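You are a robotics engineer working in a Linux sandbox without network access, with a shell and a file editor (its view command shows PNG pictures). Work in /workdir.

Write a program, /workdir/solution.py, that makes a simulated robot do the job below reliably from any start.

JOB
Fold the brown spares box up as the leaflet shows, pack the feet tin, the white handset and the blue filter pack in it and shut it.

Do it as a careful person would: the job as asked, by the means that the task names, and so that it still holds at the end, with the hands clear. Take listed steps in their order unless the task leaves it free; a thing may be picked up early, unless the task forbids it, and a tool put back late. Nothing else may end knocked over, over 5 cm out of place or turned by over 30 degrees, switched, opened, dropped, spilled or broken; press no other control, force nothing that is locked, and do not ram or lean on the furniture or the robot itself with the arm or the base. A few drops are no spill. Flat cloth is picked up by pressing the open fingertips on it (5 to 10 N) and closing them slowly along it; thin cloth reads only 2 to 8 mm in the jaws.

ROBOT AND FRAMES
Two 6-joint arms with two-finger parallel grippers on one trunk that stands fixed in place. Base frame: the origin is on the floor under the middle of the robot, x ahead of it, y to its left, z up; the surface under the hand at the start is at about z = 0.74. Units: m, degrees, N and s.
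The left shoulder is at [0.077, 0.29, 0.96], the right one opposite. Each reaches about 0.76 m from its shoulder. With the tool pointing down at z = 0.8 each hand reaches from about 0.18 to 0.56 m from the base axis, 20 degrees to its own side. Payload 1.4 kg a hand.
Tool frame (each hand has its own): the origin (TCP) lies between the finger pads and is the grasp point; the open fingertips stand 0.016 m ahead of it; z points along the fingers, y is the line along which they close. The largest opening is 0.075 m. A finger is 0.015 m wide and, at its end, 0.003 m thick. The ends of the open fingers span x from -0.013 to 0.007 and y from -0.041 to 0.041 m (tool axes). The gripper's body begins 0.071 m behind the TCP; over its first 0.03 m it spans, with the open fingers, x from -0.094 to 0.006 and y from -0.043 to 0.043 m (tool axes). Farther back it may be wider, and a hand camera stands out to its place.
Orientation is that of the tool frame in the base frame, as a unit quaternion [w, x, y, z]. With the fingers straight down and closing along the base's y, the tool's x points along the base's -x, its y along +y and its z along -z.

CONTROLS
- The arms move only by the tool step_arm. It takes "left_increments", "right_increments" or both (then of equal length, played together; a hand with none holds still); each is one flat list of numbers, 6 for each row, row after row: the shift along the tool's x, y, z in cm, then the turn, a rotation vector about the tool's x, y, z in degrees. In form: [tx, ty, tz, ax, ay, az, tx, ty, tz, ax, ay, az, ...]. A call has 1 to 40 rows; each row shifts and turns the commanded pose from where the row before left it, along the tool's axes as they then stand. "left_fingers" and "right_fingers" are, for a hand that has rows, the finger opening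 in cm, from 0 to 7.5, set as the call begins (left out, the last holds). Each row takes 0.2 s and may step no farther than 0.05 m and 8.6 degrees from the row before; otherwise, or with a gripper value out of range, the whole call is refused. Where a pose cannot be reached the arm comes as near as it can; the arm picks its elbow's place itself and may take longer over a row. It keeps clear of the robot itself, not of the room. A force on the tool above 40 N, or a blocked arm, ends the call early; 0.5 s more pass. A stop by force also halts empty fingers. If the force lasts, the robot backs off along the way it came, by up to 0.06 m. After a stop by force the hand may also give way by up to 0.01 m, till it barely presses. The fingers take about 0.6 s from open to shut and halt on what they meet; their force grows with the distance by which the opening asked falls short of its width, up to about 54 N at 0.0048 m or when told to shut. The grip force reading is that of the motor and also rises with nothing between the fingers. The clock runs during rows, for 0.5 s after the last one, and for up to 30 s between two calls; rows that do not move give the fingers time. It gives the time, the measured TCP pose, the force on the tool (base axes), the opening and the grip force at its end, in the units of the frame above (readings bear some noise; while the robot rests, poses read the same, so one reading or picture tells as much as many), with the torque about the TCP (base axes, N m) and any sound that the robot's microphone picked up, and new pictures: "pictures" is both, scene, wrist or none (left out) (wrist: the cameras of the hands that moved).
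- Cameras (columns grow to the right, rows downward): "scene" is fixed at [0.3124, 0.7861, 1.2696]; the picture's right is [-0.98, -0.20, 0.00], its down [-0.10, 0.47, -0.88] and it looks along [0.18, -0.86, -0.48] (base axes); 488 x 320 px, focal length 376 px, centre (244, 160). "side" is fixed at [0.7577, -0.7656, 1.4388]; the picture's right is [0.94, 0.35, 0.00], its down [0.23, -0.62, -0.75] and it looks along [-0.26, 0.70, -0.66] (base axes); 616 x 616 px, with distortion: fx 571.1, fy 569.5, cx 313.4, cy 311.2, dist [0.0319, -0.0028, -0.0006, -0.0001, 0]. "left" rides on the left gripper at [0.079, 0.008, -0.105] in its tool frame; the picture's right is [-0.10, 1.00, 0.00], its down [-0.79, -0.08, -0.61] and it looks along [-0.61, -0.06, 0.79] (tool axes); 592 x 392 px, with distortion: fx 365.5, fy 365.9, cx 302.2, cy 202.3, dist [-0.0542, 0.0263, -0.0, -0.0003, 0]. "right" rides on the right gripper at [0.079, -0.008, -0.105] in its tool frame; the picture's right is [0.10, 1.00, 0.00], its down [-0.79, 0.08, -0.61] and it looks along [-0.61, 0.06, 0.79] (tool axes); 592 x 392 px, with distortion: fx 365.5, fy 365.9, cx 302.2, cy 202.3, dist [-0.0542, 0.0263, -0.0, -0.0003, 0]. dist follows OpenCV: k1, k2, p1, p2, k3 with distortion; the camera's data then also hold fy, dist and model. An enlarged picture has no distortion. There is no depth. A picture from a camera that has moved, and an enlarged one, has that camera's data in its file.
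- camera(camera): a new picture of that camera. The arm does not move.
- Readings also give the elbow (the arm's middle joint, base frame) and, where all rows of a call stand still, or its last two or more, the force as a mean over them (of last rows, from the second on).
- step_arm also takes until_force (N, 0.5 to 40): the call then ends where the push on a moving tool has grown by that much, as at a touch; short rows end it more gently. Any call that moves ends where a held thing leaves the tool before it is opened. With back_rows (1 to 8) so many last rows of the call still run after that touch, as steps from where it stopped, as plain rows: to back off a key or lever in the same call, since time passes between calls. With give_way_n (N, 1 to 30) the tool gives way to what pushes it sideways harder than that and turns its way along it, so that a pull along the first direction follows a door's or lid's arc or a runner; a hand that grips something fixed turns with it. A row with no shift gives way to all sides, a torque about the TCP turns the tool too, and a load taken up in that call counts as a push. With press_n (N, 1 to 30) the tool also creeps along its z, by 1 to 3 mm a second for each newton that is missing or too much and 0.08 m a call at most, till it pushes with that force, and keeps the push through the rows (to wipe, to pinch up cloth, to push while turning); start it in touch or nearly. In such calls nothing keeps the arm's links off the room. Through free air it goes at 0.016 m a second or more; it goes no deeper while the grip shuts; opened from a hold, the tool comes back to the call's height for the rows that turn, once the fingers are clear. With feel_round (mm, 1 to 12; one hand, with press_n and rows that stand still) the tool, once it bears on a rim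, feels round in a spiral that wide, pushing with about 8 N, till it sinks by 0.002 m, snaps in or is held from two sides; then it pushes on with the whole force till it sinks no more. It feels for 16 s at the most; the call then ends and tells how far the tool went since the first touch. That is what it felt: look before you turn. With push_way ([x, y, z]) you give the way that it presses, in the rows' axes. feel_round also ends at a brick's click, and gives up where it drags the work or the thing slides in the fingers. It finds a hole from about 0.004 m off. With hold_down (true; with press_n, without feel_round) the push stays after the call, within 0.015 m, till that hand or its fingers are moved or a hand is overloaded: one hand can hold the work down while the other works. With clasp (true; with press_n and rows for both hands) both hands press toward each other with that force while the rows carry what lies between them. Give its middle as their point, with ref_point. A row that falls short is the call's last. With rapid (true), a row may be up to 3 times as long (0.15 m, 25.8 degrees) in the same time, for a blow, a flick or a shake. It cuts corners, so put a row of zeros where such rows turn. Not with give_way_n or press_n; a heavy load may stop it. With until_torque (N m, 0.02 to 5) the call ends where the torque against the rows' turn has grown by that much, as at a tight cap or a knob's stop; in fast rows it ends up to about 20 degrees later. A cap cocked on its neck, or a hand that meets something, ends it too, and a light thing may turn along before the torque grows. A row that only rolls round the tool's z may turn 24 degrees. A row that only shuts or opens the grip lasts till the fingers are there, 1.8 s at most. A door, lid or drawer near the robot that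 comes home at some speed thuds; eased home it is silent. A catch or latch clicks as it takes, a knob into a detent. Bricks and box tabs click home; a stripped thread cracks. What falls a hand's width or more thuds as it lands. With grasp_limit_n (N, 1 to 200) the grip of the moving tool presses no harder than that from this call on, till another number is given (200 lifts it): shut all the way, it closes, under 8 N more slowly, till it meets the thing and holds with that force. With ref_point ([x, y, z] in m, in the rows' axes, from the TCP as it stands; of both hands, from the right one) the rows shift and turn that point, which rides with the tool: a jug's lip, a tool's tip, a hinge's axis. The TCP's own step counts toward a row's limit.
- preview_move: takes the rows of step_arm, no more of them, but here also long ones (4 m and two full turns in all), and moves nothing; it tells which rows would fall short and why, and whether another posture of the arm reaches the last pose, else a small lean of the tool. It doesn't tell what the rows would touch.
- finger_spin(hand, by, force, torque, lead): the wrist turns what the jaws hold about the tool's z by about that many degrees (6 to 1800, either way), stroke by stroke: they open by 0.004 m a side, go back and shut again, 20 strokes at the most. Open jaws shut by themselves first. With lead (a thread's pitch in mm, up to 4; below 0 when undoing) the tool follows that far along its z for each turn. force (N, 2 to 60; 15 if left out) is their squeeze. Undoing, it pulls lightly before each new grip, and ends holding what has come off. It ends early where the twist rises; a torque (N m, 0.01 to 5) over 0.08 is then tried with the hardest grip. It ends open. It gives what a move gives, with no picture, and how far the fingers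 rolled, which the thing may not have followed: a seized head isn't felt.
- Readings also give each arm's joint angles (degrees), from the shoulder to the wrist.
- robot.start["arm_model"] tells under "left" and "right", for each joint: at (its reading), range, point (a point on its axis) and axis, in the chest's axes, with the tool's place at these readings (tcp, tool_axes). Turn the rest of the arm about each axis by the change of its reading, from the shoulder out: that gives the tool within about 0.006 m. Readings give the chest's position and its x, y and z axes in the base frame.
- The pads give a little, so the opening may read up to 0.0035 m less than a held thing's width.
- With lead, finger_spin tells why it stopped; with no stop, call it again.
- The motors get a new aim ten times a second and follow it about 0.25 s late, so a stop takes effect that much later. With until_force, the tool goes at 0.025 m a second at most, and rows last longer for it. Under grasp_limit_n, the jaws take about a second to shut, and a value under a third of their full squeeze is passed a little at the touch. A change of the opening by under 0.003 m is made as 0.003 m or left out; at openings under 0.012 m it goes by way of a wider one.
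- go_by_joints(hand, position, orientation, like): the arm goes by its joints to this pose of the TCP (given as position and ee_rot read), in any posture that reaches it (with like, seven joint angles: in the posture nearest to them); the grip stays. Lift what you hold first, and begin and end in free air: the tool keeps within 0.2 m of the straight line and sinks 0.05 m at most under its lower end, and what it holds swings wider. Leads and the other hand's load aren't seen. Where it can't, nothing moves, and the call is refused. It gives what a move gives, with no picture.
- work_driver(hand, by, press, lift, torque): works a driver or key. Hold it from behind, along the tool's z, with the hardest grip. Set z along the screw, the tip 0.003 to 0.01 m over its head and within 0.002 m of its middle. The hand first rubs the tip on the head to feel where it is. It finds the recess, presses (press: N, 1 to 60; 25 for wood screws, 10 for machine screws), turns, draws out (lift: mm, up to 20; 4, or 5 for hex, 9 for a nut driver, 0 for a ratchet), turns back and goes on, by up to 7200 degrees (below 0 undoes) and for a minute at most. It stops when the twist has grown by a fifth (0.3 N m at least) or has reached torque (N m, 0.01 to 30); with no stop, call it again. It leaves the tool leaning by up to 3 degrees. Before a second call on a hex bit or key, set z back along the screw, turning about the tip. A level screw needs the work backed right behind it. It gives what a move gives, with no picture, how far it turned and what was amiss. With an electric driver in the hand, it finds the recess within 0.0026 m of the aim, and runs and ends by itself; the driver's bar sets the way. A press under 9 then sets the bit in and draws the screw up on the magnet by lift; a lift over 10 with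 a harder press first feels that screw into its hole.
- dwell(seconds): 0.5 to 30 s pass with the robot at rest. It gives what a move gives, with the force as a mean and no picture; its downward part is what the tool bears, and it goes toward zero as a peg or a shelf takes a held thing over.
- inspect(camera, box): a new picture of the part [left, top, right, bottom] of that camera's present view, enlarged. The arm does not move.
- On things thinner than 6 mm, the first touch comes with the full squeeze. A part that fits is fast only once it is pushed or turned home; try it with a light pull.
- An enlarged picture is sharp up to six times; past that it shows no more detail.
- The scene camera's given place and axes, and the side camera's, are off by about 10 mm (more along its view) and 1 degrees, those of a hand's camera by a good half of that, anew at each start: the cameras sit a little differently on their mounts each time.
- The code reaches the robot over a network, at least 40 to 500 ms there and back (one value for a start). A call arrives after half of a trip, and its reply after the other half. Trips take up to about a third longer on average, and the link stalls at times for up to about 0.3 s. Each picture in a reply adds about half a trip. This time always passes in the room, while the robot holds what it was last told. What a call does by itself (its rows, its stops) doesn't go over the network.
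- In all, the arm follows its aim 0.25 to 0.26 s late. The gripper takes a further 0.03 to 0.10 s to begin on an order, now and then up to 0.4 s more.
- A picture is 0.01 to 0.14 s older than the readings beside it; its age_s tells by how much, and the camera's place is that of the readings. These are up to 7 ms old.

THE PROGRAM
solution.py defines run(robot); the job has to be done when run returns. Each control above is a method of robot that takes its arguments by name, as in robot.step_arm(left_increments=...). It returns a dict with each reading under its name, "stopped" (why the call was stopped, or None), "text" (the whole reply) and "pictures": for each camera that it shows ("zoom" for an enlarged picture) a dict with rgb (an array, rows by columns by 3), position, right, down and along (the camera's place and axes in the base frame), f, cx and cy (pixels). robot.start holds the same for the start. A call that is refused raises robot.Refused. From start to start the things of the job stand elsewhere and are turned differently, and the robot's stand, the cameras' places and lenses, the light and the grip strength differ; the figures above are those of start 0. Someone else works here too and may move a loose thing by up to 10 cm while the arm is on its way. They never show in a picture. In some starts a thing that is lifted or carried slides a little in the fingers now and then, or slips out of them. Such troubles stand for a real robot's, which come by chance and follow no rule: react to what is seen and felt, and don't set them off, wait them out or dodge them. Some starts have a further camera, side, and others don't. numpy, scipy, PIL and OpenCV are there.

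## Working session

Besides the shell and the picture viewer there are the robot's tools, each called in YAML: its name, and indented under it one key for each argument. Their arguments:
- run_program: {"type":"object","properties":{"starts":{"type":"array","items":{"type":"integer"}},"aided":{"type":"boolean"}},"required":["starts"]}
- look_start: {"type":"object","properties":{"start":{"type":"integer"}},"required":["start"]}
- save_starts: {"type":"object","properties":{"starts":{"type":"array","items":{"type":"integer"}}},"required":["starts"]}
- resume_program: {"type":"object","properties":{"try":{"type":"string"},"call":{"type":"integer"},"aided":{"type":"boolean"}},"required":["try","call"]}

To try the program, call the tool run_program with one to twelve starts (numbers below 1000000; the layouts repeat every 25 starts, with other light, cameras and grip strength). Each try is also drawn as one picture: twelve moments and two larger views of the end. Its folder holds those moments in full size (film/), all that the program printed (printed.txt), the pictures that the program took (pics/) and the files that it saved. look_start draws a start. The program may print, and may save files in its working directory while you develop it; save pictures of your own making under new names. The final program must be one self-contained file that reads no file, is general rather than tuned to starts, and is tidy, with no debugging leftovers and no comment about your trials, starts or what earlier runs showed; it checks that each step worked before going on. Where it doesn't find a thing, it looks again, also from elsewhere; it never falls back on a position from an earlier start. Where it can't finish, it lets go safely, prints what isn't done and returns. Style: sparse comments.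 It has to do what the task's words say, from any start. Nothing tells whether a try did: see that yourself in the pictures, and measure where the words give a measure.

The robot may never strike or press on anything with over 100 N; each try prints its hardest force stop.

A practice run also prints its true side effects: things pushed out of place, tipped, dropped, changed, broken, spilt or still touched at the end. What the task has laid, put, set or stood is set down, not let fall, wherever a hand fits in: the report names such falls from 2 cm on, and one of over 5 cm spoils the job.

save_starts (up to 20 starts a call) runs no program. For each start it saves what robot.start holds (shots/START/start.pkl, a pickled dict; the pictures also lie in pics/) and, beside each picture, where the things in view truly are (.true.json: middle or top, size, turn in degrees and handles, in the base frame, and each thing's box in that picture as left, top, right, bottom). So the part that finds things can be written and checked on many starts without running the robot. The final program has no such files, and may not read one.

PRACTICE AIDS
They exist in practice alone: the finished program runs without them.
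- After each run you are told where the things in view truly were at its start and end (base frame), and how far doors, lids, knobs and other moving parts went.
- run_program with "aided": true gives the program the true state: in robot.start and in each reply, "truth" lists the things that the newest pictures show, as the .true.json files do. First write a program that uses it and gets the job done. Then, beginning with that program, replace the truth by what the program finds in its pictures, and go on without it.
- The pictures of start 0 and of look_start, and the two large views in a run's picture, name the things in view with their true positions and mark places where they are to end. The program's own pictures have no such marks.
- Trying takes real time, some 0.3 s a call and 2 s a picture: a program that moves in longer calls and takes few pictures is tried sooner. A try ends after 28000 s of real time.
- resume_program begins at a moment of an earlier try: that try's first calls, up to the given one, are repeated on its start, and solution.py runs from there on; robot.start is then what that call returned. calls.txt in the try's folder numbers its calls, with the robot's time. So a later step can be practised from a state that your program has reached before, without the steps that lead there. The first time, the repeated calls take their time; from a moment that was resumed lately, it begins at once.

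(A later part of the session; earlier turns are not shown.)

```bash
cd /workdir; cat src/55_table.py src/60_work.py
```

```text
# ---------------------------------------------------------------- the table and the loose things

def level_grid(low, high, step, z):
    x, y = np.mgrid[low[0]:high[0]:step, low[1]:high[1]:step]
    return np.stack([x, y, np.full_like(x, z)], -1)


def mosaic(views, points, seen_in):
    """The mean of what the views show at the points, by how sharply each sees them, and that weight."""
    total, weights = 0.0, 1e-6
    for view in views:
        eye = view.place()[0]
        clear = np.float32(view.sample(view.clear, view.pixels(points)) > 0.99)
        weight = clear * (0.3 * (eye[2] - TABLE) / ((points - eye) ** 2).sum(-1)) ** 2
        total, weights = total + weight * seen_in(view, points, clear), weights + weight
    return np.float32(total / weights), weights


def signed_distance(mask):
    outside, inside = (cv2.distanceTransform(np.uint8(m), cv2.DIST_L2, 5) for m in (~mask, mask))
    return np.minimum(outside, 999) - inside


class Table:
    """A map of the table's top and of the cloth that lies about on it."""

    LOW, HIGH, CELL = vec(0.1, -0.65), vec(0.85, 0.6), 0.003

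    def __init__(self, views):
        self.points = level_grid(self.LOW, self.HIGH, self.CELL, TABLE)
        light, _ = mosaic(views, self.points, lambda v, p, _: v.sample(v.colours, v.pixels(p))[..., 0])
        x, y = self.points[:, 0, 0], self.points[0, :, 1]
        profile = np.median(light[x < 0.45][:, np.abs(y) < 0.25], axis=1)
        self.edge = x[1 + np.argmax(profile[2:] - profile[:-2])]
        top, _ = mosaic(views, self.points, lambda v, p, _: v.sample(v.table + v.card + v.cloth, v.pixels(p)))
        top = cv2.morphologyEx(np.uint8(top > 0.6), cv2.MORPH_CLOSE, np.ones((25, 25))) > 0
        self.inland = self.CELL * signed_distance(~top | (x < self.edge)[:, None])
        self.cloth = np.zeros(top.shape, bool)
        self.update(views, True)

    def update(self, views, stirred):
        """Maps the cloth anew; it can have spread only to where it was stirred."""
        cloth, weight = mosaic(views, self.points, lambda v, p, _: v.sample(v.cloth, v.pixels(p + 0.007 * UP)))
        cloth = np.uint8(np.where(weight > 0.1, (cloth > 0.75) & (self.cloth | stirred), self.cloth))
        outlines = cv2.findContours(cv2.morphologyEx(cloth, cv2.MORPH_OPEN, np.ones((3, 3))),
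                                    cv2.RETR_EXTERNAL, cv2.CHAIN_APPROX_SIMPLE)[0]
        self.cloth = cv2.drawContours(0 * cloth, [o for o in outlines if cv2.contourArea(o) > 40], -1, 1, -1) > 0
        self.off_cloth = self.CELL * signed_distance(self.cloth)
        tops = (self.points + np.clip(0.015 - self.off_cloth, 0, 0.06)[..., None] * UP)[::5, ::5]
        self.heaps = tops[self.off_cloth[::5, ::5] < -0.008]

    def off(self, *groups):
        """A map of the distance from the convex hulls of groups of points."""
        covered = np.zeros(self.cloth.shape, np.uint8)
        for points in groups:
            cells = np.int32(((points[:, 1::-1] - self.LOW[::-1]) / self.CELL).round())
            cv2.fillConvexPoly(covered, cv2.convexHull(cells), 1)
        return self.CELL * signed_distance(covered > 0)

    def at(self, field, points):
        cells = np.clip(((points[..., :2] - self.LOW) / self.CELL).round(), 0, np.subtract(field.shape, 1))
        return field[tuple(np.moveaxis(cells.astype(int), -1, 0))]


class Thing:
    """Something to be packed. Its axes are u along it and v across, in mm; slot is its place in the box."""

    symmetry, round, grip, touch = 180, False, 20, 0.0

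    def __init__(self):
        self.place = None

    def pattern(self, u, v):
        """The look of the top, and where that counts."""
        raise NotImplementedError

    def shade(self, light, warm):
        return light

    def seen_in(self, view, points, clear):
        """The local contrast at the height of the top, and where the colour could be this thing's."""
        light, warm, _ = view.sample(view.colours, view.pixels(points + UP * self.size[2] / 1000)).transpose(2, 0, 1)
        shade, spread = self.shade(light, warm), 0.03 / (points[1, 0, 0] - points[0, 0, 0])
        mean = cv2.GaussianBlur(shade * clear, (0, 0), spread) / (cv2.GaussianBlur(clear, (0, 0), spread) + 1e-4)
        return np.stack([shade - mean, band(warm, -0.3, 0.24, 0.1)])

    def match(self, views, table, centre, reach, step, turns):
        half = int(np.hypot(*self.size[:2]) / 2000 / step + 0.008 / step)
        points = level_grid(centre - reach - half * step, centre + reach + half * step, step, TABLE)
        (image, likely), weight = mosaic(views, points, self.seen_in)
        covered = np.float32(np.minimum(weight / 0.03, 1) * (table.at(table.inland, points) > -0.012))
        x, y = 1000 * step * (np.mgrid[-3 * half - 1:3 * half + 2, -3 * half - 1:3 * half + 2] / 3)
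        best = (0.0, None)
        for turn in turns:
            pattern, mask = (cv2.resize(np.float32(part), None, fx=1 / 3, fy=1 / 3, interpolation=cv2.INTER_AREA)
                             for part in self.pattern(x * cosd(turn) + y * sind(turn), y * cosd(turn) - x * sind(turn)))
            mask /= mask.sum()
            pattern -= (pattern * mask).sum()
            spread = cv2.filter2D(image ** 2, -1, mask) - cv2.filter2D(image, -1, mask) ** 2 + 0.06 ** 2
            score = cv2.filter2D(image, -1, pattern * mask) / np.sqrt(spread * (pattern ** 2 * mask).sum())
            score *= cv2.filter2D(likely, -1, mask) * cv2.filter2D(covered, -1, mask) ** 2
            score *= (np.abs(points[..., :2] - centre) < reach).all(-1)
            cell = np.unravel_index(np.argmax(score), score.shape)
            if score[cell] > best[0]:
                best = score[cell], vec(*points[cell][:2], turn)
        return best

    def find(self, views, table, reach=None, least=0.62):
        """Looks for it on the whole table or round its last place, which is kept if it is not seen."""
        area = (self.place[:2], reach) if reach else (vec(0.5, 0), vec(0.32, 0.58))
        score, place = self.match(views, table, *area, 0.0025, range(0, self.symmetry, 9))
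        if score > 0.6 * least:
            score, place = self.match(views, table, place[:2], 0.01, 0.001, place[2] + np.arange(-7.5, 8, 1.5))
        if score > least:
            self.place = place
        return score > least

    def frame(self, place=None):
        x, y, turn = self.place if place is None else place
        axes = rot(2, np.radians(turn))
        return Frame(vec(x, y, TABLE), axes[:, 0], axes[:, 1])

    def corners(self):
        return vec((1, 1, 2), (1, -1, 2), (-1, -1, 2), (-1, 1, 2)) / 2

    def outline(self, place=None):
        """Points round its top."""
        corners = self.frame(place).world(self.corners() * self.size)
        return np.concatenate(np.linspace(corners, np.roll(corners, 1, 0), 4, endpoint=False))


class Tin(Thing):
    name, size, slot = "feet tin", vec(55, 55, 24), (-30, -25, 0)
    round = True

    def pattern(self, u, v):
        return (np.abs(u) < 20.5) & (np.abs(v) < 8.5), np.hypot(u, v) < 26

    def shade(self, light, warm):
        return 0.5 * light + 2 * warm

    def corners(self):
        return np.array([(*polar(0.5, angle), 1) for angle in range(0, 360, 30)])


class Handset(Thing):
    name, size, slot = "white handset", vec(115, 38, 17), (0, 43, 0)
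    symmetry, touch = 360, 30.0

    def pattern(self, u, v):
        keys = np.min([np.hypot(u - at, np.abs(v) - 9) for at in (-43.5, -29.5, -15.5, 42.5)], axis=0)
        return (keys > 4.3) & (np.hypot(u - 10.5, v) > 11), (np.abs(u) < 53) & (np.abs(v) < 16)


class Pack(Thing):
    name, size, slot = "blue filter pack", vec(70, 45, 20), (41, -27, 90)
    grip = 9

    def pattern(self, u, v):
        beyond = np.maximum(np.abs(u) - 35, np.abs(v) - 22.5)
        return beyond < 0, beyond < 7

    def seen_in(self, view, points, clear):
        """What is blue both at the height of its top and of its foot is its plan."""
        letters = np.ones((2 * int(0.004 / (points[1, 0, 0] - points[0, 0, 0])) + 1,) * 2)
        blue = [cv2.morphologyEx(band(view.sample(view.colours, view.pixels(points + UP * z))[..., 1], -9, -0.6, 0.45),
                                 cv2.MORPH_CLOSE, letters) for z in (0, self.size[2] / 1000)]
        return np.stack([np.minimum(*blue), np.ones_like(clear)])


# ---------------------------------------------------------------- working at the table

# Places of the left hand (x, y, z, heading, lean, toward) that show the table and the arm's errors.
SURVEY = ((0.30, 0.20, 0.95, 70, 0, 0), (0.34, 0.18, 0.85, 40, 30, 90), (0.33, 0.35, 0.87, 30, 35, -100),
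          (0.27, 0.15, 0.85, 25, 30, -85), (0.36, 0.21, 0.85, 5, 30, 70), (0.38, 0.28, 0.95, 0, 10, 0),
          (0.30, 0.25, 0.95, -50, 0, 0), (0.27, 0.16, 0.85, -60, 35, -125), (0.31, 0.31, 0.86, -80, 30, -55),
          (0.29, 0.20, 0.92, -100, 30, 5), (0.42, 0.23, 0.87, -125, 35, 15), (0.36, 0.13, 0.85, -125, 30, -70),
          (0.30, 0.30, 0.95, -100, 0, 0))
# Spots that the left camera searches for a thing; those of the right one lie opposite.
SEARCH = ((0.66, 0.22), (0.66, 0.42), (0.38, 0.42), (0.42, 0.1))
EYE, SIGHT = vec(0.078, 0, -0.121), unit((-0.45, 0, 0.9))
HARD = 200


def other(hand):
    return "left" if hand == "right" else "right"


def nearer_hand(point):
    return "left" if point[1] > 0 else "right"


class Worker:
    """Looks, plans and moves."""

    def __init__(self, robot):
        self.arms, self.box, self.table = Arms(robot), Box(), None
        self.things = self.tin, _, _ = Tin(), Handset(), Pack()
        self.rng = np.random.default_rng(0)
        self.balances, self.retries = {}, 0

    @property
    def front_hand(self):
        return "left" if self.box.mirror > 0 else "right"

    @property
    def back_hand(self):
        return other(self.front_hand)

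    def views_from(self, poses):
        try:
            self.arms.travel(poses, fingers=75, rest=2, pictures="wrist")
        except Hindered as why:
            print(f"looking: {why}")
            self.clear()
            return []
        views = [View(self.arms, hand, self.arms.reading["pictures"][hand]) for hand in poses]
        for view in views:
            if self.table:
                view.balance(*self.balances[view.hand])
                view.mind_floor(self.table.edge)
        return views

    def survey(self):
        """Finds the blank and calibrates both arms on its outline."""
        for _ in range(3):
            views = []
            for x, y, z, heading, lean, toward in SURVEY:
                views += self.views_from({hand: (vec(x, k * y, z), tool_axes(k * heading, lean, k * toward))
                                          for hand, k in HANDS.items()})
            for hand in HANDS:
                self.balances[hand] = camera_balance([view for view in views if view.hand == hand])
            for view in views:
                view.balance(*self.balances[view.hand])
            if self.box.discover(views, self.arms):
                break
        else:
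            raise Failed("finding the flat box")
        self.table = Table(views)
        for thing in self.things:
            thing.find(views, self.table)
        return views

    def aim(self, hand, focus, heading, distance):
        """A pose that shows the focus in the upper part of the hand's picture, clear of the fingers."""
        def pose(c):
            R = tool_axes(c.heading, c.lean, bearing(focus - arm_base(hand)))
            return focus - R @ (c.distance * SIGHT + EYE), R

        return pose(choose(self.arms, self.table.heaps,
                           lambda c: [{hand: ([pose(c)], 75)}, 1000 * (pose(c)[0][2] - TABLE) - 85],
                           dict(heading=(heading - 60, heading, heading + 60, 20), lean=(0, 0, 45, 10),
                                distance=(distance - 0.05, distance, distance + 0.15, 10)), self.rng))

    def look(self, creases=(), hoped=None):
        """Finds the box again from both sides, measures these creases and notes what lies about."""
        box, before = self.box, (self.box.place, dict(self.box.angles))
        lid_up = "back" in creases or box.angles["back"] > 10
        behind = 255 if lid_up else 200 if set(creases) & set(carried_by(["lid"])) else 120
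        frame = box_frame(*np.clip(box.place[:2], (0.36, -0.2), (0.48, 0.2)), -box.mirror * np.pi / 2, box.mirror)
        views = []
        for turn, shift in ((0, 0.024), (20, 0.16)):
            for pair in (((-55, -95), (behind, 80 if lid_up else 50)), ((-150, -60), (265, 65))):
                views += self.views_from({hand: self.aim(hand, frame.at(0, y), box.mirror * (heading + turn), 0.35)
                                          for hand, (y, heading) in zip((self.front_hand, self.back_hand), pair)})
            box.place = before[0]
            box.angles.update(before[1])
            box.follow(views, creases, hoped, shift)
            if box.agreement(views) > 0.75:
                break
        for thing in self.things:
            if thing.place is not None:
                thing.find(views, self.table, 0.11, 0.76)
        return views

    def rest(self, hand):
        """Takes a hand out of the other's way."""
        if self.arms.pose(hand)[0][1] * HANDS[hand] < 0.3:
            self.arms.travel({hand: (vec(0.33, 0.35 * HANDS[hand], 0.93), tool_axes(-40 * HANDS[hand]))}, rest=0)

    def locate(self, thing):
        """Looks for a thing where it last lay, then all over the table."""
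        def views_of(hand, x, y, turn, distance):
            focus = vec(x, y, TABLE)
            return self.views_from({hand: self.aim(hand, focus, bearing(focus - arm_base(hand)) + turn, distance)})

        for turn in (0, -40, 40):
            if thing.place is not None:
                hand = nearer_hand(thing.place)
                self.rest(other(hand))
                if thing.find(views_of(hand, *thing.place[:2], turn, 0.29), self.table, 0.11):
                    return
            views = []
            for hand, k in HANDS.items():
                self.rest(other(hand))
                for x, y in SEARCH:
                    views += views_of(hand, x, k * y, k * turn, 0.35)
            if thing.find(views, self.table):
                return
        raise Failed(f"finding the {thing.name}")

    def plan(self, stages, least=-10, **ranges):
        choice = choose(self.arms, self.table.heaps, stages, ranges, self.rng)
        if choice.room < least:
            raise Cramped("the hands have no room there")
        return choice

    def plan_held(self, work, avoid=None, press=18, height=CARD, **ranges):
        """Plans the (poses, opening) of one hand while the other presses on the card."""
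        frame = self.box.frame

        def stages(c):
            c.hold = frame.pose(c.hold_x, c.hold_y, height - 1, c.hold_heading, c.hold_lean_x, c.hold_lean_y,
                                push=(0, 0, -press))
            yield {c.hand: work(c), other(c.hand): ([c.hold], 0)}
            if abs(c.hold_y) < HALF:
                yield room_in_box(frame, c.hold, 0) + 20
            if avoid is not None:
                yield room_from(avoid, c.hold)

        holds = dict(hold_x=(-25, 0, 45, 2), hold_heading=(60, 180, 300, 1), hold_lean_x=(-30, 0, 10, 3),
                     hold_lean_y=(-35, 0, 35, 3))
        return self.plan(stages, **{**holds, **ranges})

    def go(self, hand, *poses, **options):
        self.arms.move({hand: list(poses)}, **options)

    def squeeze(self, hand, opening, force=HARD):
        self.go(hand, self.arms.goal[hand], fingers=opening, grasp_limit_n=force, rest=2)

    def hold_down(self, c):
        holder = other(c.hand)
        self.arms.travel({holder: raised(c.hold, 0.1)}, fingers=0, grasp_limit_n=HARD, rest=0)
        self.go(holder, raised(c.hold, 0.012), step=0.02, rest=0)
        self.go(holder, c.hold[:2], step=0.005)
        self.arms.bear(holder, c.hold[2])

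    def begin_held(self, c, start, opening):
        """Presses the card down with one hand and brings the other to its start."""
        self.hold_down(c)
        self.arms.travel({c.hand: start}, fingers=opening, grasp_limit_n=HARD, rest=0)

    def withdraw(self, hand):
        """Lets go and lifts the hand clear of the work."""
        arms = self.arms
        for _ in range(3):
            p, R = arms.pose(hand)
            height = max(TABLE + 0.1 - p[2], 0.0)
            if height < 0.01 and arms.goal[hand]:
                return
            try:
                arms.bear(hand, NO_PUSH, insist=True)
                if arms.opening(hand) > 1.5:
                    self.go(hand, arms.goal[hand], insist=True, fingers=arms.opening(hand) + 30, rest=2)
                back = p - 0.3 * height * R[:, 2]
                self.go(hand, (back, R), (vec(*back[:2], p[2] + height), R), insist=True, rest=0)
                return
            except Hindered:
                continue

    def clear(self):
        """Frees both hands, the one that holds the work down last."""
        arms = self.arms
        for hand in sorted(HANDS, key=lambda h: -arms.goal[h][2][2] if arms.goal[h] else 0):
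            self.withdraw(hand)
            p, R = arms.pose(hand)
            if np.linalg.norm(p - arms.pose(other(hand))[0]) < 0.25:
                try:
                    self.go(hand, (p + (0, 0.07 * HANDS[hand], 0.01), R), insist=True, rest=0)
                except Hindered:
                    continue
```

```bash
cd /workdir; cat src/65_move.py src/75_order.py src/80_job.py src/90_run.py
```

```text
# ---------------------------------------------------------------- moving things about

class Mover(Worker):
    """Slides the box and fetches, carries and sets down the things."""

    def stroke(self, tracks, press, opening=0):
        """Presses fingertips on something and draws it along; a track gives the poses from 0 to 1."""
        def pose(track, t, height, force=0.0, pull=0.0):
            push = force * (pull * unit(track(t + 0.1)[0] - track(t)[0]) - UP)
            return *raised(track(t), height), np.r_[push, 0, 0, 0]

        def go(*points, **options):
            self.arms.move({h: [pose(track, *p) for p in points] for h, track in tracks.items()}, **options)

        self.arms.travel({h: pose(track, 0, 0.09) for h, track in tracks.items()}, fingers=opening, grasp_limit_n=HARD)
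        go((0, 0.01), rest=0)
        go((0, 0), (0, 0, press), step=0.004)
        go(*[(t, 0, press, 0.6) for t in (0.1, 0.4, 0.7, 1.0)], step=0.008)
        go((1, 0), (1, 0.012), (1, 0.1))

    def slide(self, place, pin=None):
        """Slides the box with both hands, or with one while the other pins cloth that lies on it."""
        box, change = self.box, place - self.box.place
        change[2] = wrap(change[2], 2 * np.pi)

        def track(c):
            def pose(t):
                heading = c.heading + t * np.degrees(change[2])
                return (box_frame(*(start + change * t), box.mirror).at(c.x, c.y, CARD),
                        tool_axes(heading, c.lean, heading))
            return pose

        def stages(c):
            stage = {c.hand: ([raised(track(c)(0), 0.08), raised(track(c)(1), 0.08), track(c)(1)], opening)}
            if pin is not None:
                c.hold = pin, tool_axes(c.pin_heading, c.pin_lean, c.pin_heading), vec(0, 0, -4, 0, 0, 0)
                stage[other(c.hand)] = [c.hold, raised(c.hold, 0.1)], 0
            yield stage
            if c.y < HALF and max(box.angles["side", k] for k in (NEAR, FAR)) > 30:
                yield room_in_box(box.frame, track(c)(0), opening) + 15

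        start, opening = box.place, 0 if pin is None else 60
        posture = dict(x=(-20, 25, 50, 2), heading=(-80, 0, 80, 4), lean=(0, 0, 45, 15))
        if pin is None:
            plans = [self.plan(stages, hand={self.front_hand: 0}, y=(-50, -30, 10, 2), **posture),
                     self.plan(stages, hand={self.back_hand: 0}, y=(180, 230, 265, 2), **posture)]
        else:
            plans = [self.plan(stages, hand=dict.fromkeys(HANDS, 0), y=(-35, 60, 250, 4), **posture,
                               pin_heading=(-70, 0, 70, 1), pin_lean=(0, 0, 60, 10))]
            self.rest(plans[0].hand)
            self.hold_down(plans[0])
        box.place = start + 0.85 * change
        self.stroke({c.hand: track(c) for c in plans}, 8, opening)

    def draw_in(self, thing, spot):
        """Draws a thing toward a spot under a fingertip."""
        hand, start = nearer_hand(thing.place), thing.frame().at(thing.touch, 0, thing.size[2])
        shift, outward = np.r_[spot[:2] - thing.place[:2], 0], bearing(start - arm_base(hand))

        def track(c):
            return lambda t: (start + t * shift, tool_axes(c.heading, c.lean * (1 - t * c.rise), c.heading))

        c = self.plan(lambda c: [{hand: ([raised(track(c)(t), z) for t in (0, 0.5, 1) for z in (0, 0.09)], 0)}],
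                      heading=(outward - 30, outward, outward + 30, 4), lean=(0, 0, 68, 20), rise=(0, 0, 0.6, 4))
        self.rest(other(hand))
        self.stroke({hand: track(c)}, 4.5)
        thing.place[:2] = spot[:2]

    def carry(self, thing, place, into_box=False):
        """Picks a thing up and sets it down at a place."""
        arms, width = self.arms, thing.size[1]
        around = np.concatenate([self.box.rim(), self.table.heaps]
                                + [t.outline() for t in self.things if t is not thing and t.place is not None])

        def grasp(c, at, floor=0.0):
            return thing.frame(at).pose(c.along, 0, 4 + floor + 0.5 * abs(c.tilt), c.heading, c.lean, c.tilt)

        def ends(c):
            here = thing.place * (1, 1, not thing.round) + (0, 0, c.spin)
            return grasp(c, here), grasp(c, place + (0, 0, c.turn), CARD * into_box)

        def hover(pose):
            return pose[0] + 0.02 * UP + pose[1] @ (0.022, 0, -0.08), pose[1]

        def stages(c):
            pick, put = ends(c)
            yield {c.hand: ([hover(pick), raised(pick, 0.1), pick, raised(put, 0.07), put], 75)}
            yield 1000 * cdist(finger_points(pick, 75), around).min() + 5
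            yield 15 + 3 * (40 - abs(c.lean)) if c.lean * cosd(c.heading) < 0 else 50
            if into_box:
                yield 2 * room_in_box(self.box.frame, put, width + 8) + 20

        turns = (dict(spin=(-180, 0, 180, 0), turn=(-180, 0, 180, 0), along=(0, 0, 0, 0), heading={0: 0}) if thing.round
                 else dict(spin={0: 0}, turn={0: 0, 180: 0}, along=(-5, 0, 5, 3), heading={0: 0, 180: 0}))
        c = self.plan(stages, 5, hand={nearer_hand(thing.place): 0}, lean=(-40, 0, 40, 8), tilt=(-6, 0, 6, 5), **turns)
        hand = c.hand
        self.rest(other(hand))
        planned = thing.place.copy()
        if not thing.find(self.views_from({hand: hover(ends(c)[0])}), self.table, 0.02, 0.5):
            raise Hindered(f"the {thing.name} is not under the hand")
        if np.hypot(*(thing.place - planned)[:2]) > 0.013:
            raise Hindered(f"the {thing.name} has been moved")
        thing.place[2] = planned[2] + wrap(thing.place[2] - planned[2], 180)
        pick, put = ends(c)

        def check_grip():
            if abs(arms.opening(hand) - width + 1.5) > 5:
                raise Hindered(f"the {thing.name} is not in the jaws")

        self.go(hand, raised(pick, 0.035), step=0.02, rest=0)
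        self.go(hand, pick, step=0.008)
        self.go(hand, pick, fingers=0, grasp_limit_n=thing.grip, rest=5)
        check_grip()
        over_cloth = self.table.at(self.table.off_cloth, np.linspace(pick[0], put[0])).min() < 0.04
        height = 0.115 if over_cloth else 0.068
        try:
            self.go(hand, raised(pick, 0.01), raised(pick, height), step=0.015)
            arms.travel({hand: raised(put, height)})
        except Hindered:
            put, place = pick, thing.place
            self.go(hand, raised(put, 0.065), insist=True)
        check_grip()
        thing.place = place.copy()
        self.go(hand, raised(put, 0.06), raised(put, 0.01), step=0.012, rest=0, insist=True)
        self.go(hand, put, (*put[:2], vec(0, 0, -2, 0, 0, 0)), step=0.004, insist=True)
        arms.bear(hand, NO_PUSH, fingers=width + 10, rest=3, insist=True)
        self.go(hand, raised(put, 0.03), raised(put, 0.1), step=0.012, rest=0)


# ---------------------------------------------------------------- keeping the work in order

class Arranger(Folder):
    """Keeps the box where both hands reach it, with nothing in their way, and repeats steps."""

    def attempt(self, what, step, *values):
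        try:
            step(*values)
        except Hindered as why:
            print(f"{what}: {why}")
        self.clear()

    def loose_things(self):
        return [thing for thing in self.things if thing.place is not None and not self.holds(thing)]

    def holds(self, thing):
        return self.box.angles["front"] > 80 and np.abs(self.box.frame.local(thing.outline())[:, :2]).max() < HALF

    def needed(self, places, creases):
        """For each place of the box, the points that it and the fingers at these creases take up."""
        shape = Shape(self.box.angles)
        local = shape.rim()[0]
        if creases:
            points, outward, _ = shape.rim(carried_by(creases))
            local = np.r_[local, (points + 25 * outward)[points[:, 2] < 30]]
        x, y = local[::4, :2].T / 1000 * [[self.box.mirror], [1]]
        cos, sin = np.cos(places[:, 2:]), np.sin(places[:, 2:])
        return places[:, None, :2] + np.stack([x * sin + y * cos, y * sin - x * cos], -1)

    def drawbacks(self, places, creases, spare=0.0):
        """How badly each place of the box suits the work at these creases; without any, the packing."""
        box, table = self.box, self.table
        x, y, askew = places[:, 0], box.mirror * places[:, 1], wrap(np.degrees(places[:, 2]) + 90 * box.mirror)
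        points = self.needed(places, creases)
        cost = ((x - 0.4) / 0.025) ** 2 + ((y - (0.1 if creases else 0.07)) / 0.03) ** 2 + (askew / 3.5) ** 2
        shortfalls = [table.edge + 0.075 - x, 0.004 - table.at(table.off_cloth, points).min(1)]
        if creases and creases[0] in (("side", NEAR), ("wing", NEAR)) and box.angles[creases[0]] < 50:
            brink = self.crease_frame(creases[0]).at((WALL if "side" in creases[0] else WING) * cosd(box.angles[creases[0]]),
                                                     0 if "side" in creases[0] else 226)
            u, v, _ = box.frame.local(brink) / 1000
            inside = x + box.mirror * u * np.sin(places[:, 2]) + v * np.cos(places[:, 2]) - table.edge
            shortfalls += [0.38 - x, np.minimum(inside + 0.014, 0.026 - inside)]
        cost += ((np.maximum(np.array(shortfalls) + spare, 0) / 0.003) ** 2).sum(0)
        for thing in self.loose_things():
            cost += 3 * (table.at(table.off(thing.outline()), points).min(1) < 0.008 + spare)
        return cost

    def hem(self):
        """Where to pin cloth that lies on the blank, or None."""
        table, shape = self.table, Shape(self.box.angles)
        off_blank = table.off(*[self.box.frame.world(shape.rim([name])[0]) for name in PANELS])
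        lying_on = table.points[table.cloth & (off_blank < 0.004)]
        beside = table.points[(table.off_cloth < -0.007) & (off_blank > 0.014)]
        if len(lying_on) > 10 and len(beside):
            return beside[np.argmin((cdist(beside, lying_on) ** 2).mean(1))] + 0.004 * UP

    def settle(self, creases=()):
        """Slides the box to a better place if need be, and takes the things out of its way."""
        box, table = self.box, self.table
        for _ in range(10):
            pin = self.hem()
            if pin is None:
                places = np.mgrid[0.33:0.47:0.004, 0.02:0.22:0.008, -96:-83:2].reshape(3, -1).T
                places *= (1, box.mirror, np.radians(box.mirror))
            else:
                places = box.place + np.mgrid[-0.05:0.051:0.01, -0.03:0.031:0.01, -0.15:0.16:0.05].reshape(3, -1).T
            best = places[np.argmin(self.drawbacks(places, creases, 0.003 if pin is None else 0.03))]
            way = np.array([(*box.place[:2], wrap(box.place[2], 2 * np.pi)), best])
            staying = pin is None and np.subtract(*self.drawbacks(way, creases)) < 4
            way = way[[0, 0]] if staying else way
            taken = [*self.needed(np.linspace(*way, 12), ()), self.needed(way, creases)[1]]
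            off_way = table.off(*taken)
            in_way = [thing for thing in self.loose_things() if table.at(off_way, thing.outline()).min() < 0.005]
            if in_way:
                self.locate(in_way[0])
                self.attempt("making room", self.park, in_way[0], taken + [self.needed(way, ["front", "back"])[1]])
                self.look()
            elif staying:
                return
            else:
                self.attempt("sliding the box", self.slide, best, pin)
                table.update(self.look(), off_way < 0.02)

    def room_round(self, thing, places, taken):
        """How far a thing would lie from everything else at each of these places."""
        table = self.table
        others = [t.outline() for t in self.things if t is not thing and t.place is not None]
        room = np.minimum.reduce([table.inland, table.off_cloth, table.off(*taken, *others)])
        return np.array([table.at(room, thing.outline(place)).min() for place in places])

    def places_near(self, thing, turns):
        """Places round a thing, those first that are near it and within easy reach."""
        moves = np.mgrid[-0.3:0.2:0.012, -0.24:0.25:0.012].reshape(2, -1).T
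        reach = np.linalg.norm(thing.place[:2] + moves - arm_base(nearer_hand(thing.place))[:2], axis=1)
        order = np.argsort(np.linalg.norm(moves, axis=1) + 4 * np.maximum(np.abs(reach - 0.36) - 0.11, 0))
        return np.array([(*(thing.place[:2] + move), turn) for move in moves[order] for turn in turns])

    def fetch(self, thing, place, into_box=False):
        """Carries a thing to a place; if it lies too far off to be picked up, draws it nearer."""
        try:
            self.carry(thing, place, into_box)
        except Cramped:
            places, rim = self.places_near(thing, thing.place[2:]), [self.box.rim()]
            now = self.room_round(thing, [thing.place], rim)[0]
            for t in (1.0, 0.8, 0.6, 0.4, 0.2):
                room = self.room_round(thing, thing.place + t * (places - thing.place), rim)
                places = places[room > min(now - 0.004 + 0.03 * t, 0.02 * t)]
            if not len(places) or self.holds(thing):
                raise
            self.draw_in(thing, places[0])

    def park(self, thing, taken):
        places = self.places_near(thing, (thing.place[2], 0))
        places = places[self.room_round(thing, places, taken) > 0.02]
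        if not len(places):
            raise Hindered(f"there is no free place for the {thing.name}")
        self.fetch(thing, places[0])

    def repeat(self, what, step, done, creases, tries=4, will_do=None, hoped=None):
        """Does a step and looks, until it is done."""
        for self.retries in range(tries):
            if done():
                return
            self.settle(creases)
            self.attempt(what, step)
            self.look(creases, hoped)
        if not (will_do or done)():
            raise Failed(what)


# ---------------------------------------------------------------- the job

class Job(Arranger):
    def fold_sides(self):
        angles = self.box.angles
        for k in (FAR, NEAR):
            side = "side", k
            self.repeat("raising a side", lambda: self.pinch(side, WALL, (-40, 0, 40, 3), 135),
                        lambda: angles[side] > 50, [side], 12)
        for k in (FAR, NEAR):
            side = "side", k
            self.repeat("setting a side upright", lambda: self.push_side(k, 20 - 2.5 * self.retries),
                        lambda: angles[side] > 82, carried_by([side]), 3, lambda: angles[side] > 72)

    def fold_ear(self, k, end):
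        angles, ear = self.box.angles, ("ear", k, end)
        least, top = (87, 182) if end == BACK else (82, 172)
        self.repeat("turning an ear in", lambda: self.sweep_ear(k, end, top + 7 * (self.retries + (k == FAR))),
                    lambda: angles[ear] > least, [("side", k), ear], 4, lambda: angles[ear] > least - 8, (80, 90))

    def fold_ears(self):
        for end in (BACK, FRONT):
            for k in (NEAR, FAR):
                self.fold_ear(k, end)

    def fold_front(self):
        angles, wall = self.box.angles, ["front", "ridge", "inner"]

        def turned():
            return sum(angles[name] for name in wall)

        def standing():
            return angles["front"] > 78

        self.repeat("lifting the inner wall's edge",
                    lambda: self.pinch("inner", INNER + RIDGE / 2, (-13, -12, -11, 3), 75, (14, 15, 16, 1), 20, [90]),
                    lambda: turned() > 23 - self.retries, ["inner"], 10)
        for k in (NEAR, FAR):
            self.repeat("setting a side upright", lambda: self.push_side(k),
                        lambda: angles["side", k] > 84, [("side", k)], 1, lambda: True)
        self.repeat("creasing the front wall's top", self.crease_ridge, lambda: turned() > 70, wall[:2], hoped=(22, 46))
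        self.repeat("locking the front wall", self.roll_front, lambda: standing() and "click" in self.arms.heard, wall,
                    5, standing, (90, 90, 90))
        angles.update(dict.fromkeys(wall + [(name, k, *end) for k in (NEAR, FAR) for name, *end in (["side"], ["ear", FRONT])], 89.5))

    def crease_lid(self):
        angles = self.box.angles
        for k in (FAR, NEAR):
            wing = "wing", k
            self.repeat("folding a wing of the lid", lambda: self.pinch(wing, WING, (200, 226, 252, 3), 170),
                        lambda: angles[wing] > 84, [wing], 12, lambda: angles[wing] > 76)
        self.repeat("folding the lid's flap", lambda: self.pinch("flap", FLAP, (-20, 0, 20, 3), 95, inside=30),
                    lambda: angles["flap"] > 26, ["flap"], 10, lambda: angles["flap"] > 18)

    def pack(self, thing):
        for _ in range(9):
            self.locate(thing)
            frame = self.box.frame
            slot = np.r_[frame.at(*thing.slot[:2])[:2], bearing(frame.axes[:, 0]) + thing.slot[2]]
            if self.holds(thing) and np.hypot(*(thing.place - slot)[:2]) < 0.012:
                return
            self.attempt(f"packing the {thing.name}", self.fetch, thing, slot, True)
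            self.look()
        if not self.holds(thing):
            raise Failed(f"packing the {thing.name}")

    def pack_all(self):
        for thing in self.things:
            self.settle()
            self.pack(thing)

    def close(self):
        angles, lid = self.box.angles, ["back", "lid", "flap"]
        self.repeat("raising the back wall", self.raise_lid, lambda: angles["back"] > 15, lid, hoped=(25, 0, 52))
        self.repeat("shutting the lid", self.shut_lid, lambda: angles["back"] + angles["lid"] > 174, lid, hoped=(89, 91, 88))


def run(robot):
    job = Job(robot)
    steps = {"finding the box": job.survey, "folding the sides up": job.fold_sides,
             "turning the ears in": job.fold_ears, "locking the front wall": job.fold_front,
             "folding the lid's wings and flap": job.crease_lid, "packing": job.pack_all, "shutting the lid": job.close}
    try:
        for name in list(steps):
            steps[name]()
            del steps[name]
    except (Failed, Hindered, robot.Refused) as why:
        job.clear()
        print(f"Gave up: {why}. Not done: {', '.join(steps)}.")
        return
    print("The box is folded, packed and shut.")
```

```bash
cd /workdir; cat src/70_fold.py
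```

```text
# ---------------------------------------------------------------- folding

class Folder(Mover):
    """The single moves that fold the box."""

    def crease_frame(self, name):
        """Axes on a crease that lies on the table: x out along its panel, y along the crease."""
        panel = PANELS[name]
        out = cross(UP, panel.axis)[:2]
        return self.box.frame.sub(*panel.hinge[:2], out, (0, 1) if out[0] else (-1, 0))

    def pinch(self, name, length, along, top, pitch=(-20, 0, 20, 10), inside=48, headings=(90, -90)):
        """One fingertip presses just inside a crease while the other lifts the panel by its edge."""
        arms, frame, angle = self.arms, self.crease_frame(name), self.box.angles[name]
        if name == "inner":
            frame, angle = frame.sub(-RIDGE / 2, 0, (1, 0), (0, 1)), angle + self.box.angles["ridge"]

        def stages(c):
            poses = [frame.pose(-back, c.y, z, c.heading, roll, c.pitch, width / 2, (0, 0, -press))
                     for back, z, roll, width, press in ((17, 80, 0, 75, 0), (22, 3, -2, 75, 20),
                                                         (22, 3, 33, 55, 25), (inside, 3, 33, 15, 25))]
            return [{c.hand: (poses, 75)}]

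        nearest = self.back_hand if PANELS[name].parent == "lid" else self.front_hand
        c = self.plan(stages, hand={nearest: 0, other(nearest): 1}, heading=dict.fromkeys(headings, 0),
                      y=along, pitch=pitch)
        hand = c.hand

        def pose(tip, roll, width, press=0.0, share=1.0):
            return frame.pose(*tip, c.heading, roll, c.pitch, width / 2, (0, 0, -press), share)

        def inner_tip():
            p, R = arms.pose(hand)
            closing = R[:, 1] * np.sign(R[:, 1] @ frame.axes[:, 0])
            return np.r_[frame.local(p - closing * arms.opening(hand) / 2000)[:2], floor + CARD]

        def span(roll):
            rise = length * sind(angle) + back * sind(roll) - (back + edge) * sind(first)
            return back * cosd(roll) + np.sqrt(max(length ** 2 - rise ** 2, 0)) + CARD / 2 * sind(angle)

        flat, steep = angle < 10, angle > 50
        floor = 6 * abs(sind(c.pitch))
        edge = max(length * cosd(angle), 0) + CARD / 2 * sind(angle)
        tip = vec(-min(69 - edge, 22 if flat else inside), c.y, floor + 1)
        overhang = frame.at(edge, c.y)[0] < self.table.edge - 0.006
        first = 2 if steep else -2 - flat * max(self.retries % 4, 3 * overhang)
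        last, grip = 27 if flat or name == "inner" else 33, 17 + self.retries if flat else 12
        arms.travel({hand: pose(tip + (5, 0, 80), first, 75)}, fingers=75, rest=0)
        self.go(hand, pose(tip + (5, 0, 10), first, 75))
        self.go(hand, pose(tip, first, 75), step=0.004)
        press = pose(tip, first, 75, 20, 0.1 if flat else 1.0 if steep else 0.7)[2]
        arms.bear(hand, press)
        tip = inner_tip()
        arms.bear(hand, press, pose(tip, first, edge - tip[0]), rest=2, fingers=edge - tip[0] - 9, grasp_limit_n=grip)
        for _ in range(3):
            if angle < 20 and arms.grip(hand) < 0.7 * grip:
                self.squeeze(hand, arms.opening(hand) - 6, grip)
        tip, back = inner_tip(), arms.opening(hand) - edge
        try:
            for rolls in np.array_split(np.linspace(first, last, 6)[1:], 1 if angle < 25 else 2):
                self.go(hand, *[pose(tip, roll, span(roll) - 3, 25) for roll in rolls], turn=8,
                        fingers=span(rolls[-1]) - 6)
            least = max(back * sind(top) / sind(top - last) + 4, 12)
            while angle >= 25 and arms.opening(hand) > least + 3:
                before = arms.opening(hand)
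                width = max(before - 9, least)
                self.go(hand, pose(tip, last, width, 25), fingers=width)
                if arms.opening(hand) > before - 3:
                    break
        except Hindered:
            tip = inner_tip()
        widths = np.linspace(arms.opening(hand), 75, 4)[1:]
        for roll, width, press in zip((0.65 * last, 0.3 * last, 0), widths, (17, 17, 8)):
            self.go(hand, pose(tip, roll, width, press), fingers=width, turn=8, rest=0)
        self.go(hand, pose(tip, 0, 75), pose(tip + 12 * UP, 0, 75), pose(tip + 80 * UP, 0, 75), rest=0)

    def push_side(self, k, depth=None):
        """Pushes a raised side inward; given a depth, right over and down to it, to set its crease."""
        frame, angle = self.crease_frame(("side", k)), self.box.angles["side", k]
        if depth:
            sweep = [(80, 1), (100, 3), (120, 4), (135, 5)]
            presses = [(142, 10), (146, 14), (148, 17), (152, 20), (154, 23), (157, 25), (160, 27), (160, 30)]
        else:
            sweep, presses = [(75, 0), (90, 1)], []

        def pose(c, a, push=0.0):
            x, z = polar(38, a) + polar(3, a - 90) + (0, 2)
            fx, fz = polar(push, min(a + 100, 258))
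            return frame.pose(x, c.y, z, c.heading, c.lean, c.pitch, push=(fx, 0, fz))

        def start(c, z):
            return frame.pose(WALL * cosd(angle) + 17, c.y, z, c.heading, c.lean, c.pitch)

        c = self.plan_held(lambda c: ([start(c, 85), start(c, 22), pose(c, *(sweep + presses)[-1])], 0),
                           hold_y=(160, 185, 230, 3), hand={self.front_hand: 0}, heading={90: 0, -90: 0},
                           y=(-35, -20, 0, 2), lean=(-20, -15, 20, 8), pitch=(-10, 0, 20, 8))
        self.begin_held(c, start(c, 85), 0)
        self.go(c.hand, start(c, 22), rest=0)
        self.go(c.hand, *[pose(c, a, push) for a, push in sweep], step=0.006)
        for a, push in presses:
            self.go(c.hand, pose(c, a, push), rest=2)
            if frame.local(self.arms.pose(c.hand)[0])[2] < depth:
                break
        self.go(c.hand, *[pose(c, a) for a, _ in (sweep + presses[:1])[::-1]], pose(c, 65),
                raised(pose(c, 65), 0.06), step=0.015, rest=0)

    def sweep_ear(self, k, end, top):
        """Sweeps an ear round, nearly flat against its side, so that it springs back square."""
        frame = self.box.frame.sub(k * HALF, end * EAR_HINGE, (-k, 0), (0, end))
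        slant, angle = 40 * cosd(self.box.angles["side", k]), self.box.angles["ear", k, end]
        angle = angle if angle > 30 else min(angle, -18)
        radius = 36 if end == BACK else 42

        def pose(c, a, gap=0.0, push=0.0):
            heading, normal = c.heading + c.turn * a, polar(1, -a)
            finger = frame.local(finger_points(frame.pose(0, 0, 24, heading, c.lean_x, c.lean_y), 0))
            lead = (finger[finger[:, 2] < WALL + 1, :2] @ normal).max() + CARD / 2 + gap
            x, y = polar(radius, 90 - a) - lead * normal - (slant, 0)
            return frame.pose(x, y, 24, heading, c.lean_x, c.lean_y, push=(*(push * normal), 0))

        def work(c):
            return [raised(pose(c, angle, 9), 0.06), pose(c, angle, 9), pose(c, 90), pose(c, top)], 0

        hand = self.back_hand if end == BACK else self.front_hand
        c = self.plan_held(work, hold_y=(-45, -25 * end, 45, 2), hand={hand: 0},
                           heading=(35, 70, 110, 4) if k == NEAR else (90, 150, 200, 3),
                           turn=(-0.75, 0, 0, 2), lean_x=(-30, 0, 25, 6), lean_y=(-35, -10, 15, 6))
        self.begin_held(c, raised(pose(c, angle, 9), 0.06), 0)
        self.go(hand, pose(c, angle, 9), step=0.015, rest=0)
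        self.go(hand, *[pose(c, a, push=0.9) for a in np.linspace(angle, top, 12)], step=0.012)
        self.go(hand, *[pose(c, a) for a in (150, 120, 95, 75)], raised(pose(c, 75), 0.07), rest=0)

    def plan_front(self, poses, opening):
        return self.plan_held(lambda c: (poses, opening), hold_y=(10, 35, 50, 2), hand={self.front_hand: 0})

    def crease_ridge(self):
        """Raises the front wall, then bends it at its top crease with the jaws right up to that."""
        frame, hand = self.crease_frame("front"), self.front_hand
        wall, ridge, inner = (self.box.angles[name] for name in ("front", "ridge", "inner"))

        def held(angle, lean, beyond, lift=0.0, seat=0.0):
            x, z = polar(WALL, angle) + polar(beyond, 90 + lean) + (0, CARD / 2)
            fx, fz = polar(lift, angle + 90) - polar(seat, 90 + lean)
            return frame.pose(x, -15, z, 90, lean, push=(fx, 0, fz))

        def at_edge(beyond):
            x, z = polar(WALL, wall) + polar(RIDGE, wall + ridge) + polar(beyond, wall + ridge + inner)
            return frame.pose(x, -15, max(z + 2, 15), 90, first)

        def go(*poses, **options):
            self.go(hand, *poses, step=0.008, rest=2, **options)

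        first = np.clip(wall + ridge + inner - 90, -50, 15)
        c = self.plan_front([at_edge(30), held(88, 15, 36), held(35, 12, 65), held(0, 18, 2)], 26)
        self.begin_held(c, raised(at_edge(60), 0.07), 24)
        self.go(hand, at_edge(60), step=0.015, rest=0)
        go(at_edge(30))
        self.squeeze(hand, 0, 15)
        if not 1.2 < self.arms.opening(hand) < 6:
            raise Hindered("the jaws missed the inner wall")
        go(*[held(a, max(lean, first), 36, 1.5)
             for a, lean in ((12, -48), (25, -40), (45, -22), (65, -2), (86, 13)) if a > wall])
        go(held(65, -8, 36), held(42, -28, 36))
        self.squeeze(hand, 26)
        go(held(42, -28, 2))
        self.squeeze(hand, 0)
        go(*[held(42 - 40 * t, -28 + 46 * t, 2, seat=4) for t in (0.25, 0.5, 0.75, 1)])
        go(held(0, 18, 2, seat=7), fingers=7)
        self.squeeze(hand, 0)
        go(held(20, 16, 3), held(35, 12, 3))
        self.squeeze(hand, 30)
        self.go(hand, held(35, 12, 75), step=0.015, rest=0)

    def roll_front(self):
        """Stands the front wall up, rolls it over the ears and presses its tabs into their slots."""
        arms, frame, hand = self.arms, self.crease_frame("front"), self.front_hand

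        def behind(angle, lean, width, push=0.0, height=36):
            x, z = polar(height, angle) + polar(CARD / 2, angle - 90) + (0, CARD / 2)
            fx, fz = polar(push, angle + 90)
            return frame.pose(x, -15, z, 90, lean, 0, -width / 2, (fx, 0, fz))

        def astride(angle, width, z, press=0.0):
            x = CARD / 2 + 1.5 * z * cosd(angle)
            return frame.pose(x, -15, z, 90, 0, 0, -width / 2, (0, 0, -press), -1)

        def on_ridge(z):
            return frame.pose(-5, -5, z, 130)

        def go(*poses, **options):
            self.go(hand, *poses, step=0.008, rest=2, **options)

        def outside(x, z):
            return frame.pose(x, -15, z, 90, -50, 0, -37)

        c = self.plan_front([outside(65, 30), behind(83, -60, 75), astride(81, 45, 28), on_ridge(50)], 45)
        arms.heard = ""
        if self.box.angles["front"] < 78:
            self.begin_held(c, outside(65, 100), 75)
            self.go(hand, outside(65, 30), rest=0)
            go(outside(58, 4), behind(max(self.box.angles["front"] - 15, 6), -50, 75))
            go(behind(50, -53, 75, 1), behind(70, -57, 75, 2.5), behind(83, -60, 75, 3))
            if frame.local(arms.pose(hand)[0])[2] - 37 * sind(60) > WALL - 2:
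                raise Hindered("the finger rode over the wall")
            for lean, width in ((-60, 61), (-60, 47), (-40, 45)):
                go(behind(82, lean, width, 2.5), fingers=width, grasp_limit_n=20)
            go(behind(81, -20, 45, 1, 28), astride(81, 45, 28, 6))
            try:
                for angle, width, z in ((83, 35, 22), (86, 25, 20), (88, 16, 20)):
                    go(astride(angle, width, z, 8), fingers=width)
                go(astride(90, 10, 12), fingers=0, grasp_limit_n=HARD)
            except Hindered:
                arms.bear(self.back_hand, c.hold[2])
        else:
            self.begin_held(c, astride(90, 10, 110), 50)
            self.go(hand, astride(90, 10, 14), step=0.015)
        for _ in range(3):
            go(astride(90, 10, 13), fingers=13)
            self.squeeze(hand, 0, 7)
            self.squeeze(hand, 0, 7)
            if not 6.5 < arms.opening(hand) < 12:
                raise Hindered("the wall has not rolled over")
            go(astride(90, 10, 4, 16), astride(90, 10, 6))
            if "click" in arms.heard:
                break
        self.squeeze(hand, 50)
        self.go(hand, astride(90, 10, 65), step=0.015, rest=0)
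        self.go(hand, on_ridge(60), fingers=0, rest=2)
        self.go(hand, on_ridge(50), step=0.004)
        for force in (12, 21 if "click" in arms.heard else 26):
            arms.bear(hand, -force * UP, rest=2)

    def plan_packed(self, work, avoid=None, press=16, **ranges):
        """Plans work on the lid while the other hand holds the box down by the tin in it."""
        x, y, z = self.box.frame.local(self.tin.frame().at(0, 0, self.tin.size[2] + CARD))
        return self.plan_held(work, avoid, press, z, hold_x=(x - 2, x + 4, x + 10, 1), hold_y=(y - 10, y - 4, y + 2, 1),
                              hand={self.back_hand: 0}, **ranges)

    def raise_lid(self):
        """Sets the flap's crease, then lifts the lid by it, pulling so that the back wall folds."""
        frame, hand = self.box.frame, self.back_hand
        angle = self.box.angles["back"] + self.box.angles["lid"]
        first = np.clip(angle + self.box.angles["flap"] - 80, -30, 20)

        def pose(c, a, lean, beyond=18.0, pull=0.0, out=0.0):
            y, z = polar(WALL + LID, a) + polar(beyond, 90 + lean) + (HALF + out, CARD / 2)
            return frame.pose(c.x, y, z, 180, c.lean_x, lean, push=(0, *polar(pull, a + 11)))

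        def work(c):
            return [raised(pose(c, angle, first, out=18), 0.07), pose(c, angle, first, out=18), pose(c, 0, 24),
                    pose(c, 45, 20), pose(c, c.top, c.last)], 40

        c = self.plan_packed(work, x=(-20, 0, 30, 2), top=(65, 82, 82, 8), last=(5, 15, 20, 2), lean_x=(-25, 0, 0, 4))
        self.begin_held(c, raised(pose(c, angle, first, out=18), 0.07), 40)
        self.go(hand, pose(c, angle, first, out=18), step=0.015)
        self.go(hand, pose(c, angle, first), step=0.008, rest=0)
        self.go(hand, pose(c, angle, first), fingers=0, grasp_limit_n=20, rest=4)
        if not 1.2 < self.arms.opening(hand) < 8:
            raise Hindered("the jaws missed the flap")
        if angle < 10:
            self.go(hand, *[pose(c, 0, lean) for lean in np.linspace(first, 24, 5)], grasp_limit_n=HARD)
        self.go(hand, *[pose(c, a, np.interp(a, (0, 45, c.top), (24, 20, c.last)), pull=4)
                        for a in np.linspace(angle + 8, c.top, 8)], step=0.012, grasp_limit_n=25)
        self.go(hand, pose(c, 60, 15), pose(c, 48, 12), pose(c, 36, 5), step=0.012)
        self.squeeze(hand, 44)
        self.go(hand, pose(c, 36, 5, 70), pose(c, 36, 5, 70, out=60), rest=0)

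    def shut_lid(self):
        """One hand swings the lid over, then backs the box while the other tucks the flap in."""
        arms, frame, back, front = self.arms, self.box.frame, self.back_hand, self.front_hand
        angle, flap = self.box.angles["back"] + 0.8 * self.box.angles["lid"], self.box.angles["flap"]

        def hinge(a):
            return polar(WALL, min(a, 90)) + (HALF, CARD / 2)

        def under(c, a, gap=6.0, push=0.8):
            lean = np.interp(a, (35, 90), (-45, c.lean))
            along = max(270 + lean, 180 + a)
            y, z = hinge(a) + polar(LID, a) + polar(36, along) + polar(gap, along + 90)
            return frame.pose(c.x, y, z, 180, c.lean_x, lean, push=(0, *polar(push, a + 90)))

        def on_lid(c, a, radius, gap=3.0):
            y, z = hinge(a) + polar(radius, a) + polar(gap, a - 90)
            return frame.pose(c.x, y, z, 180, c.lean_x, c.lean, push=(0, *polar(0.9, a + 90)))

        def backing(c, y, z, push=0.0):
            return frame.pose(10, y, z, 180, c.lean_x, c.lean, push=(0, -push, 0))

        def astride(y, z, lean, push=(0, 0)):
            y, z = polar(16, lean) + (y, z)
            return frame.pose(0, y, z, 180, 0, lean, push=(0, *push))

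        def on_flap(a, fold, gap=2.5, push=0.0):
            tip = hinge(a) + polar(LID, a) + polar(20, a + fold) + polar(gap, a + fold - 90)
            return astride(*tip, max(a - 134, 27), polar(push, a + fold + 90))

        def work(c):
            return [under(c, angle, 35), under(c, 90), on_lid(c, 133, 128)], 0

        halfway = frame.world(Shape({**self.box.angles, "back": 90, "lid": 42}).rim(carried_by(["lid"]))[0])
        c = self.plan_packed(work, halfway, 10, hold_heading=(170, 180, 190, 1), hold_lean_x=(-10, 0, 10, 3),
                             hold_lean_y=(35, 43, 48, 1), x=(-10, 0, 30, 3), lean=(-40, -20, -15, 4),
                             lean_x=(-25, 0, 0, 4))
        self.begin_held(c, raised(under(c, angle, 60), 0.08), 0)
        self.go(back, under(c, angle, 60, 0), under(c, angle, 14, 0), step=0.015, rest=0)
        self.go(back, *[under(c, a) for a in np.linspace(angle + 3, 90, 6)],
                *[on_lid(c, a, 128) for a in (100, 111, 122, 133)], step=0.012)
        radius = np.linalg.norm(frame.local(arms.pose(back)[0])[1:] - hinge(90))
        arms.bear(front, NO_PUSH)
        p, R = arms.pose(front)
        self.go(front, (p + 0.004 * UP, R), (p + 0.008 * UP - 0.09 * R[:, 2], R),
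                frame.pose(0, -150, 110, 180, 0, 30), step=0.02, rest=0)
        self.go(back, on_lid(c, 142, radius), on_lid(c, 151, radius), step=0.012)
        self.go(front, on_flap(151, flap, 35), on_flap(151, flap, 12), fingers=30, rest=0)
        self.go(front, on_flap(153, flap + 8, push=0.8), step=0.005)
        self.go(back, on_lid(c, 151, radius, 25)[:2], backing(c, HALF + 20, 75), backing(c, HALF + 20, 34), rest=0)
        self.go(back, backing(c, HALF + 4, 34), step=0.005)
        tuck = [on_flap(158, max(flap + 8, 82), push=1.5), on_flap(162, 104, push=4)]
        arms.move({front: tuck, back: [backing(c, HALF + 3, 34, push) for push in (1.5, 4)]}, step=0.005)
        self.go(front, on_flap(166, 112, push=4), on_flap(170, 110, push=4), step=0.005)
        arms.move({front: [astride(-76, 54, 25), astride(-83, 53, 5)], back: [backing(c, HALF + 4, 34)]}, step=0.005)
        self.go(front, astride(-84, 49, 0, (0, -5)), step=0.005, rest=2)
        self.go(back, backing(c, HALF + 15, 34))
```

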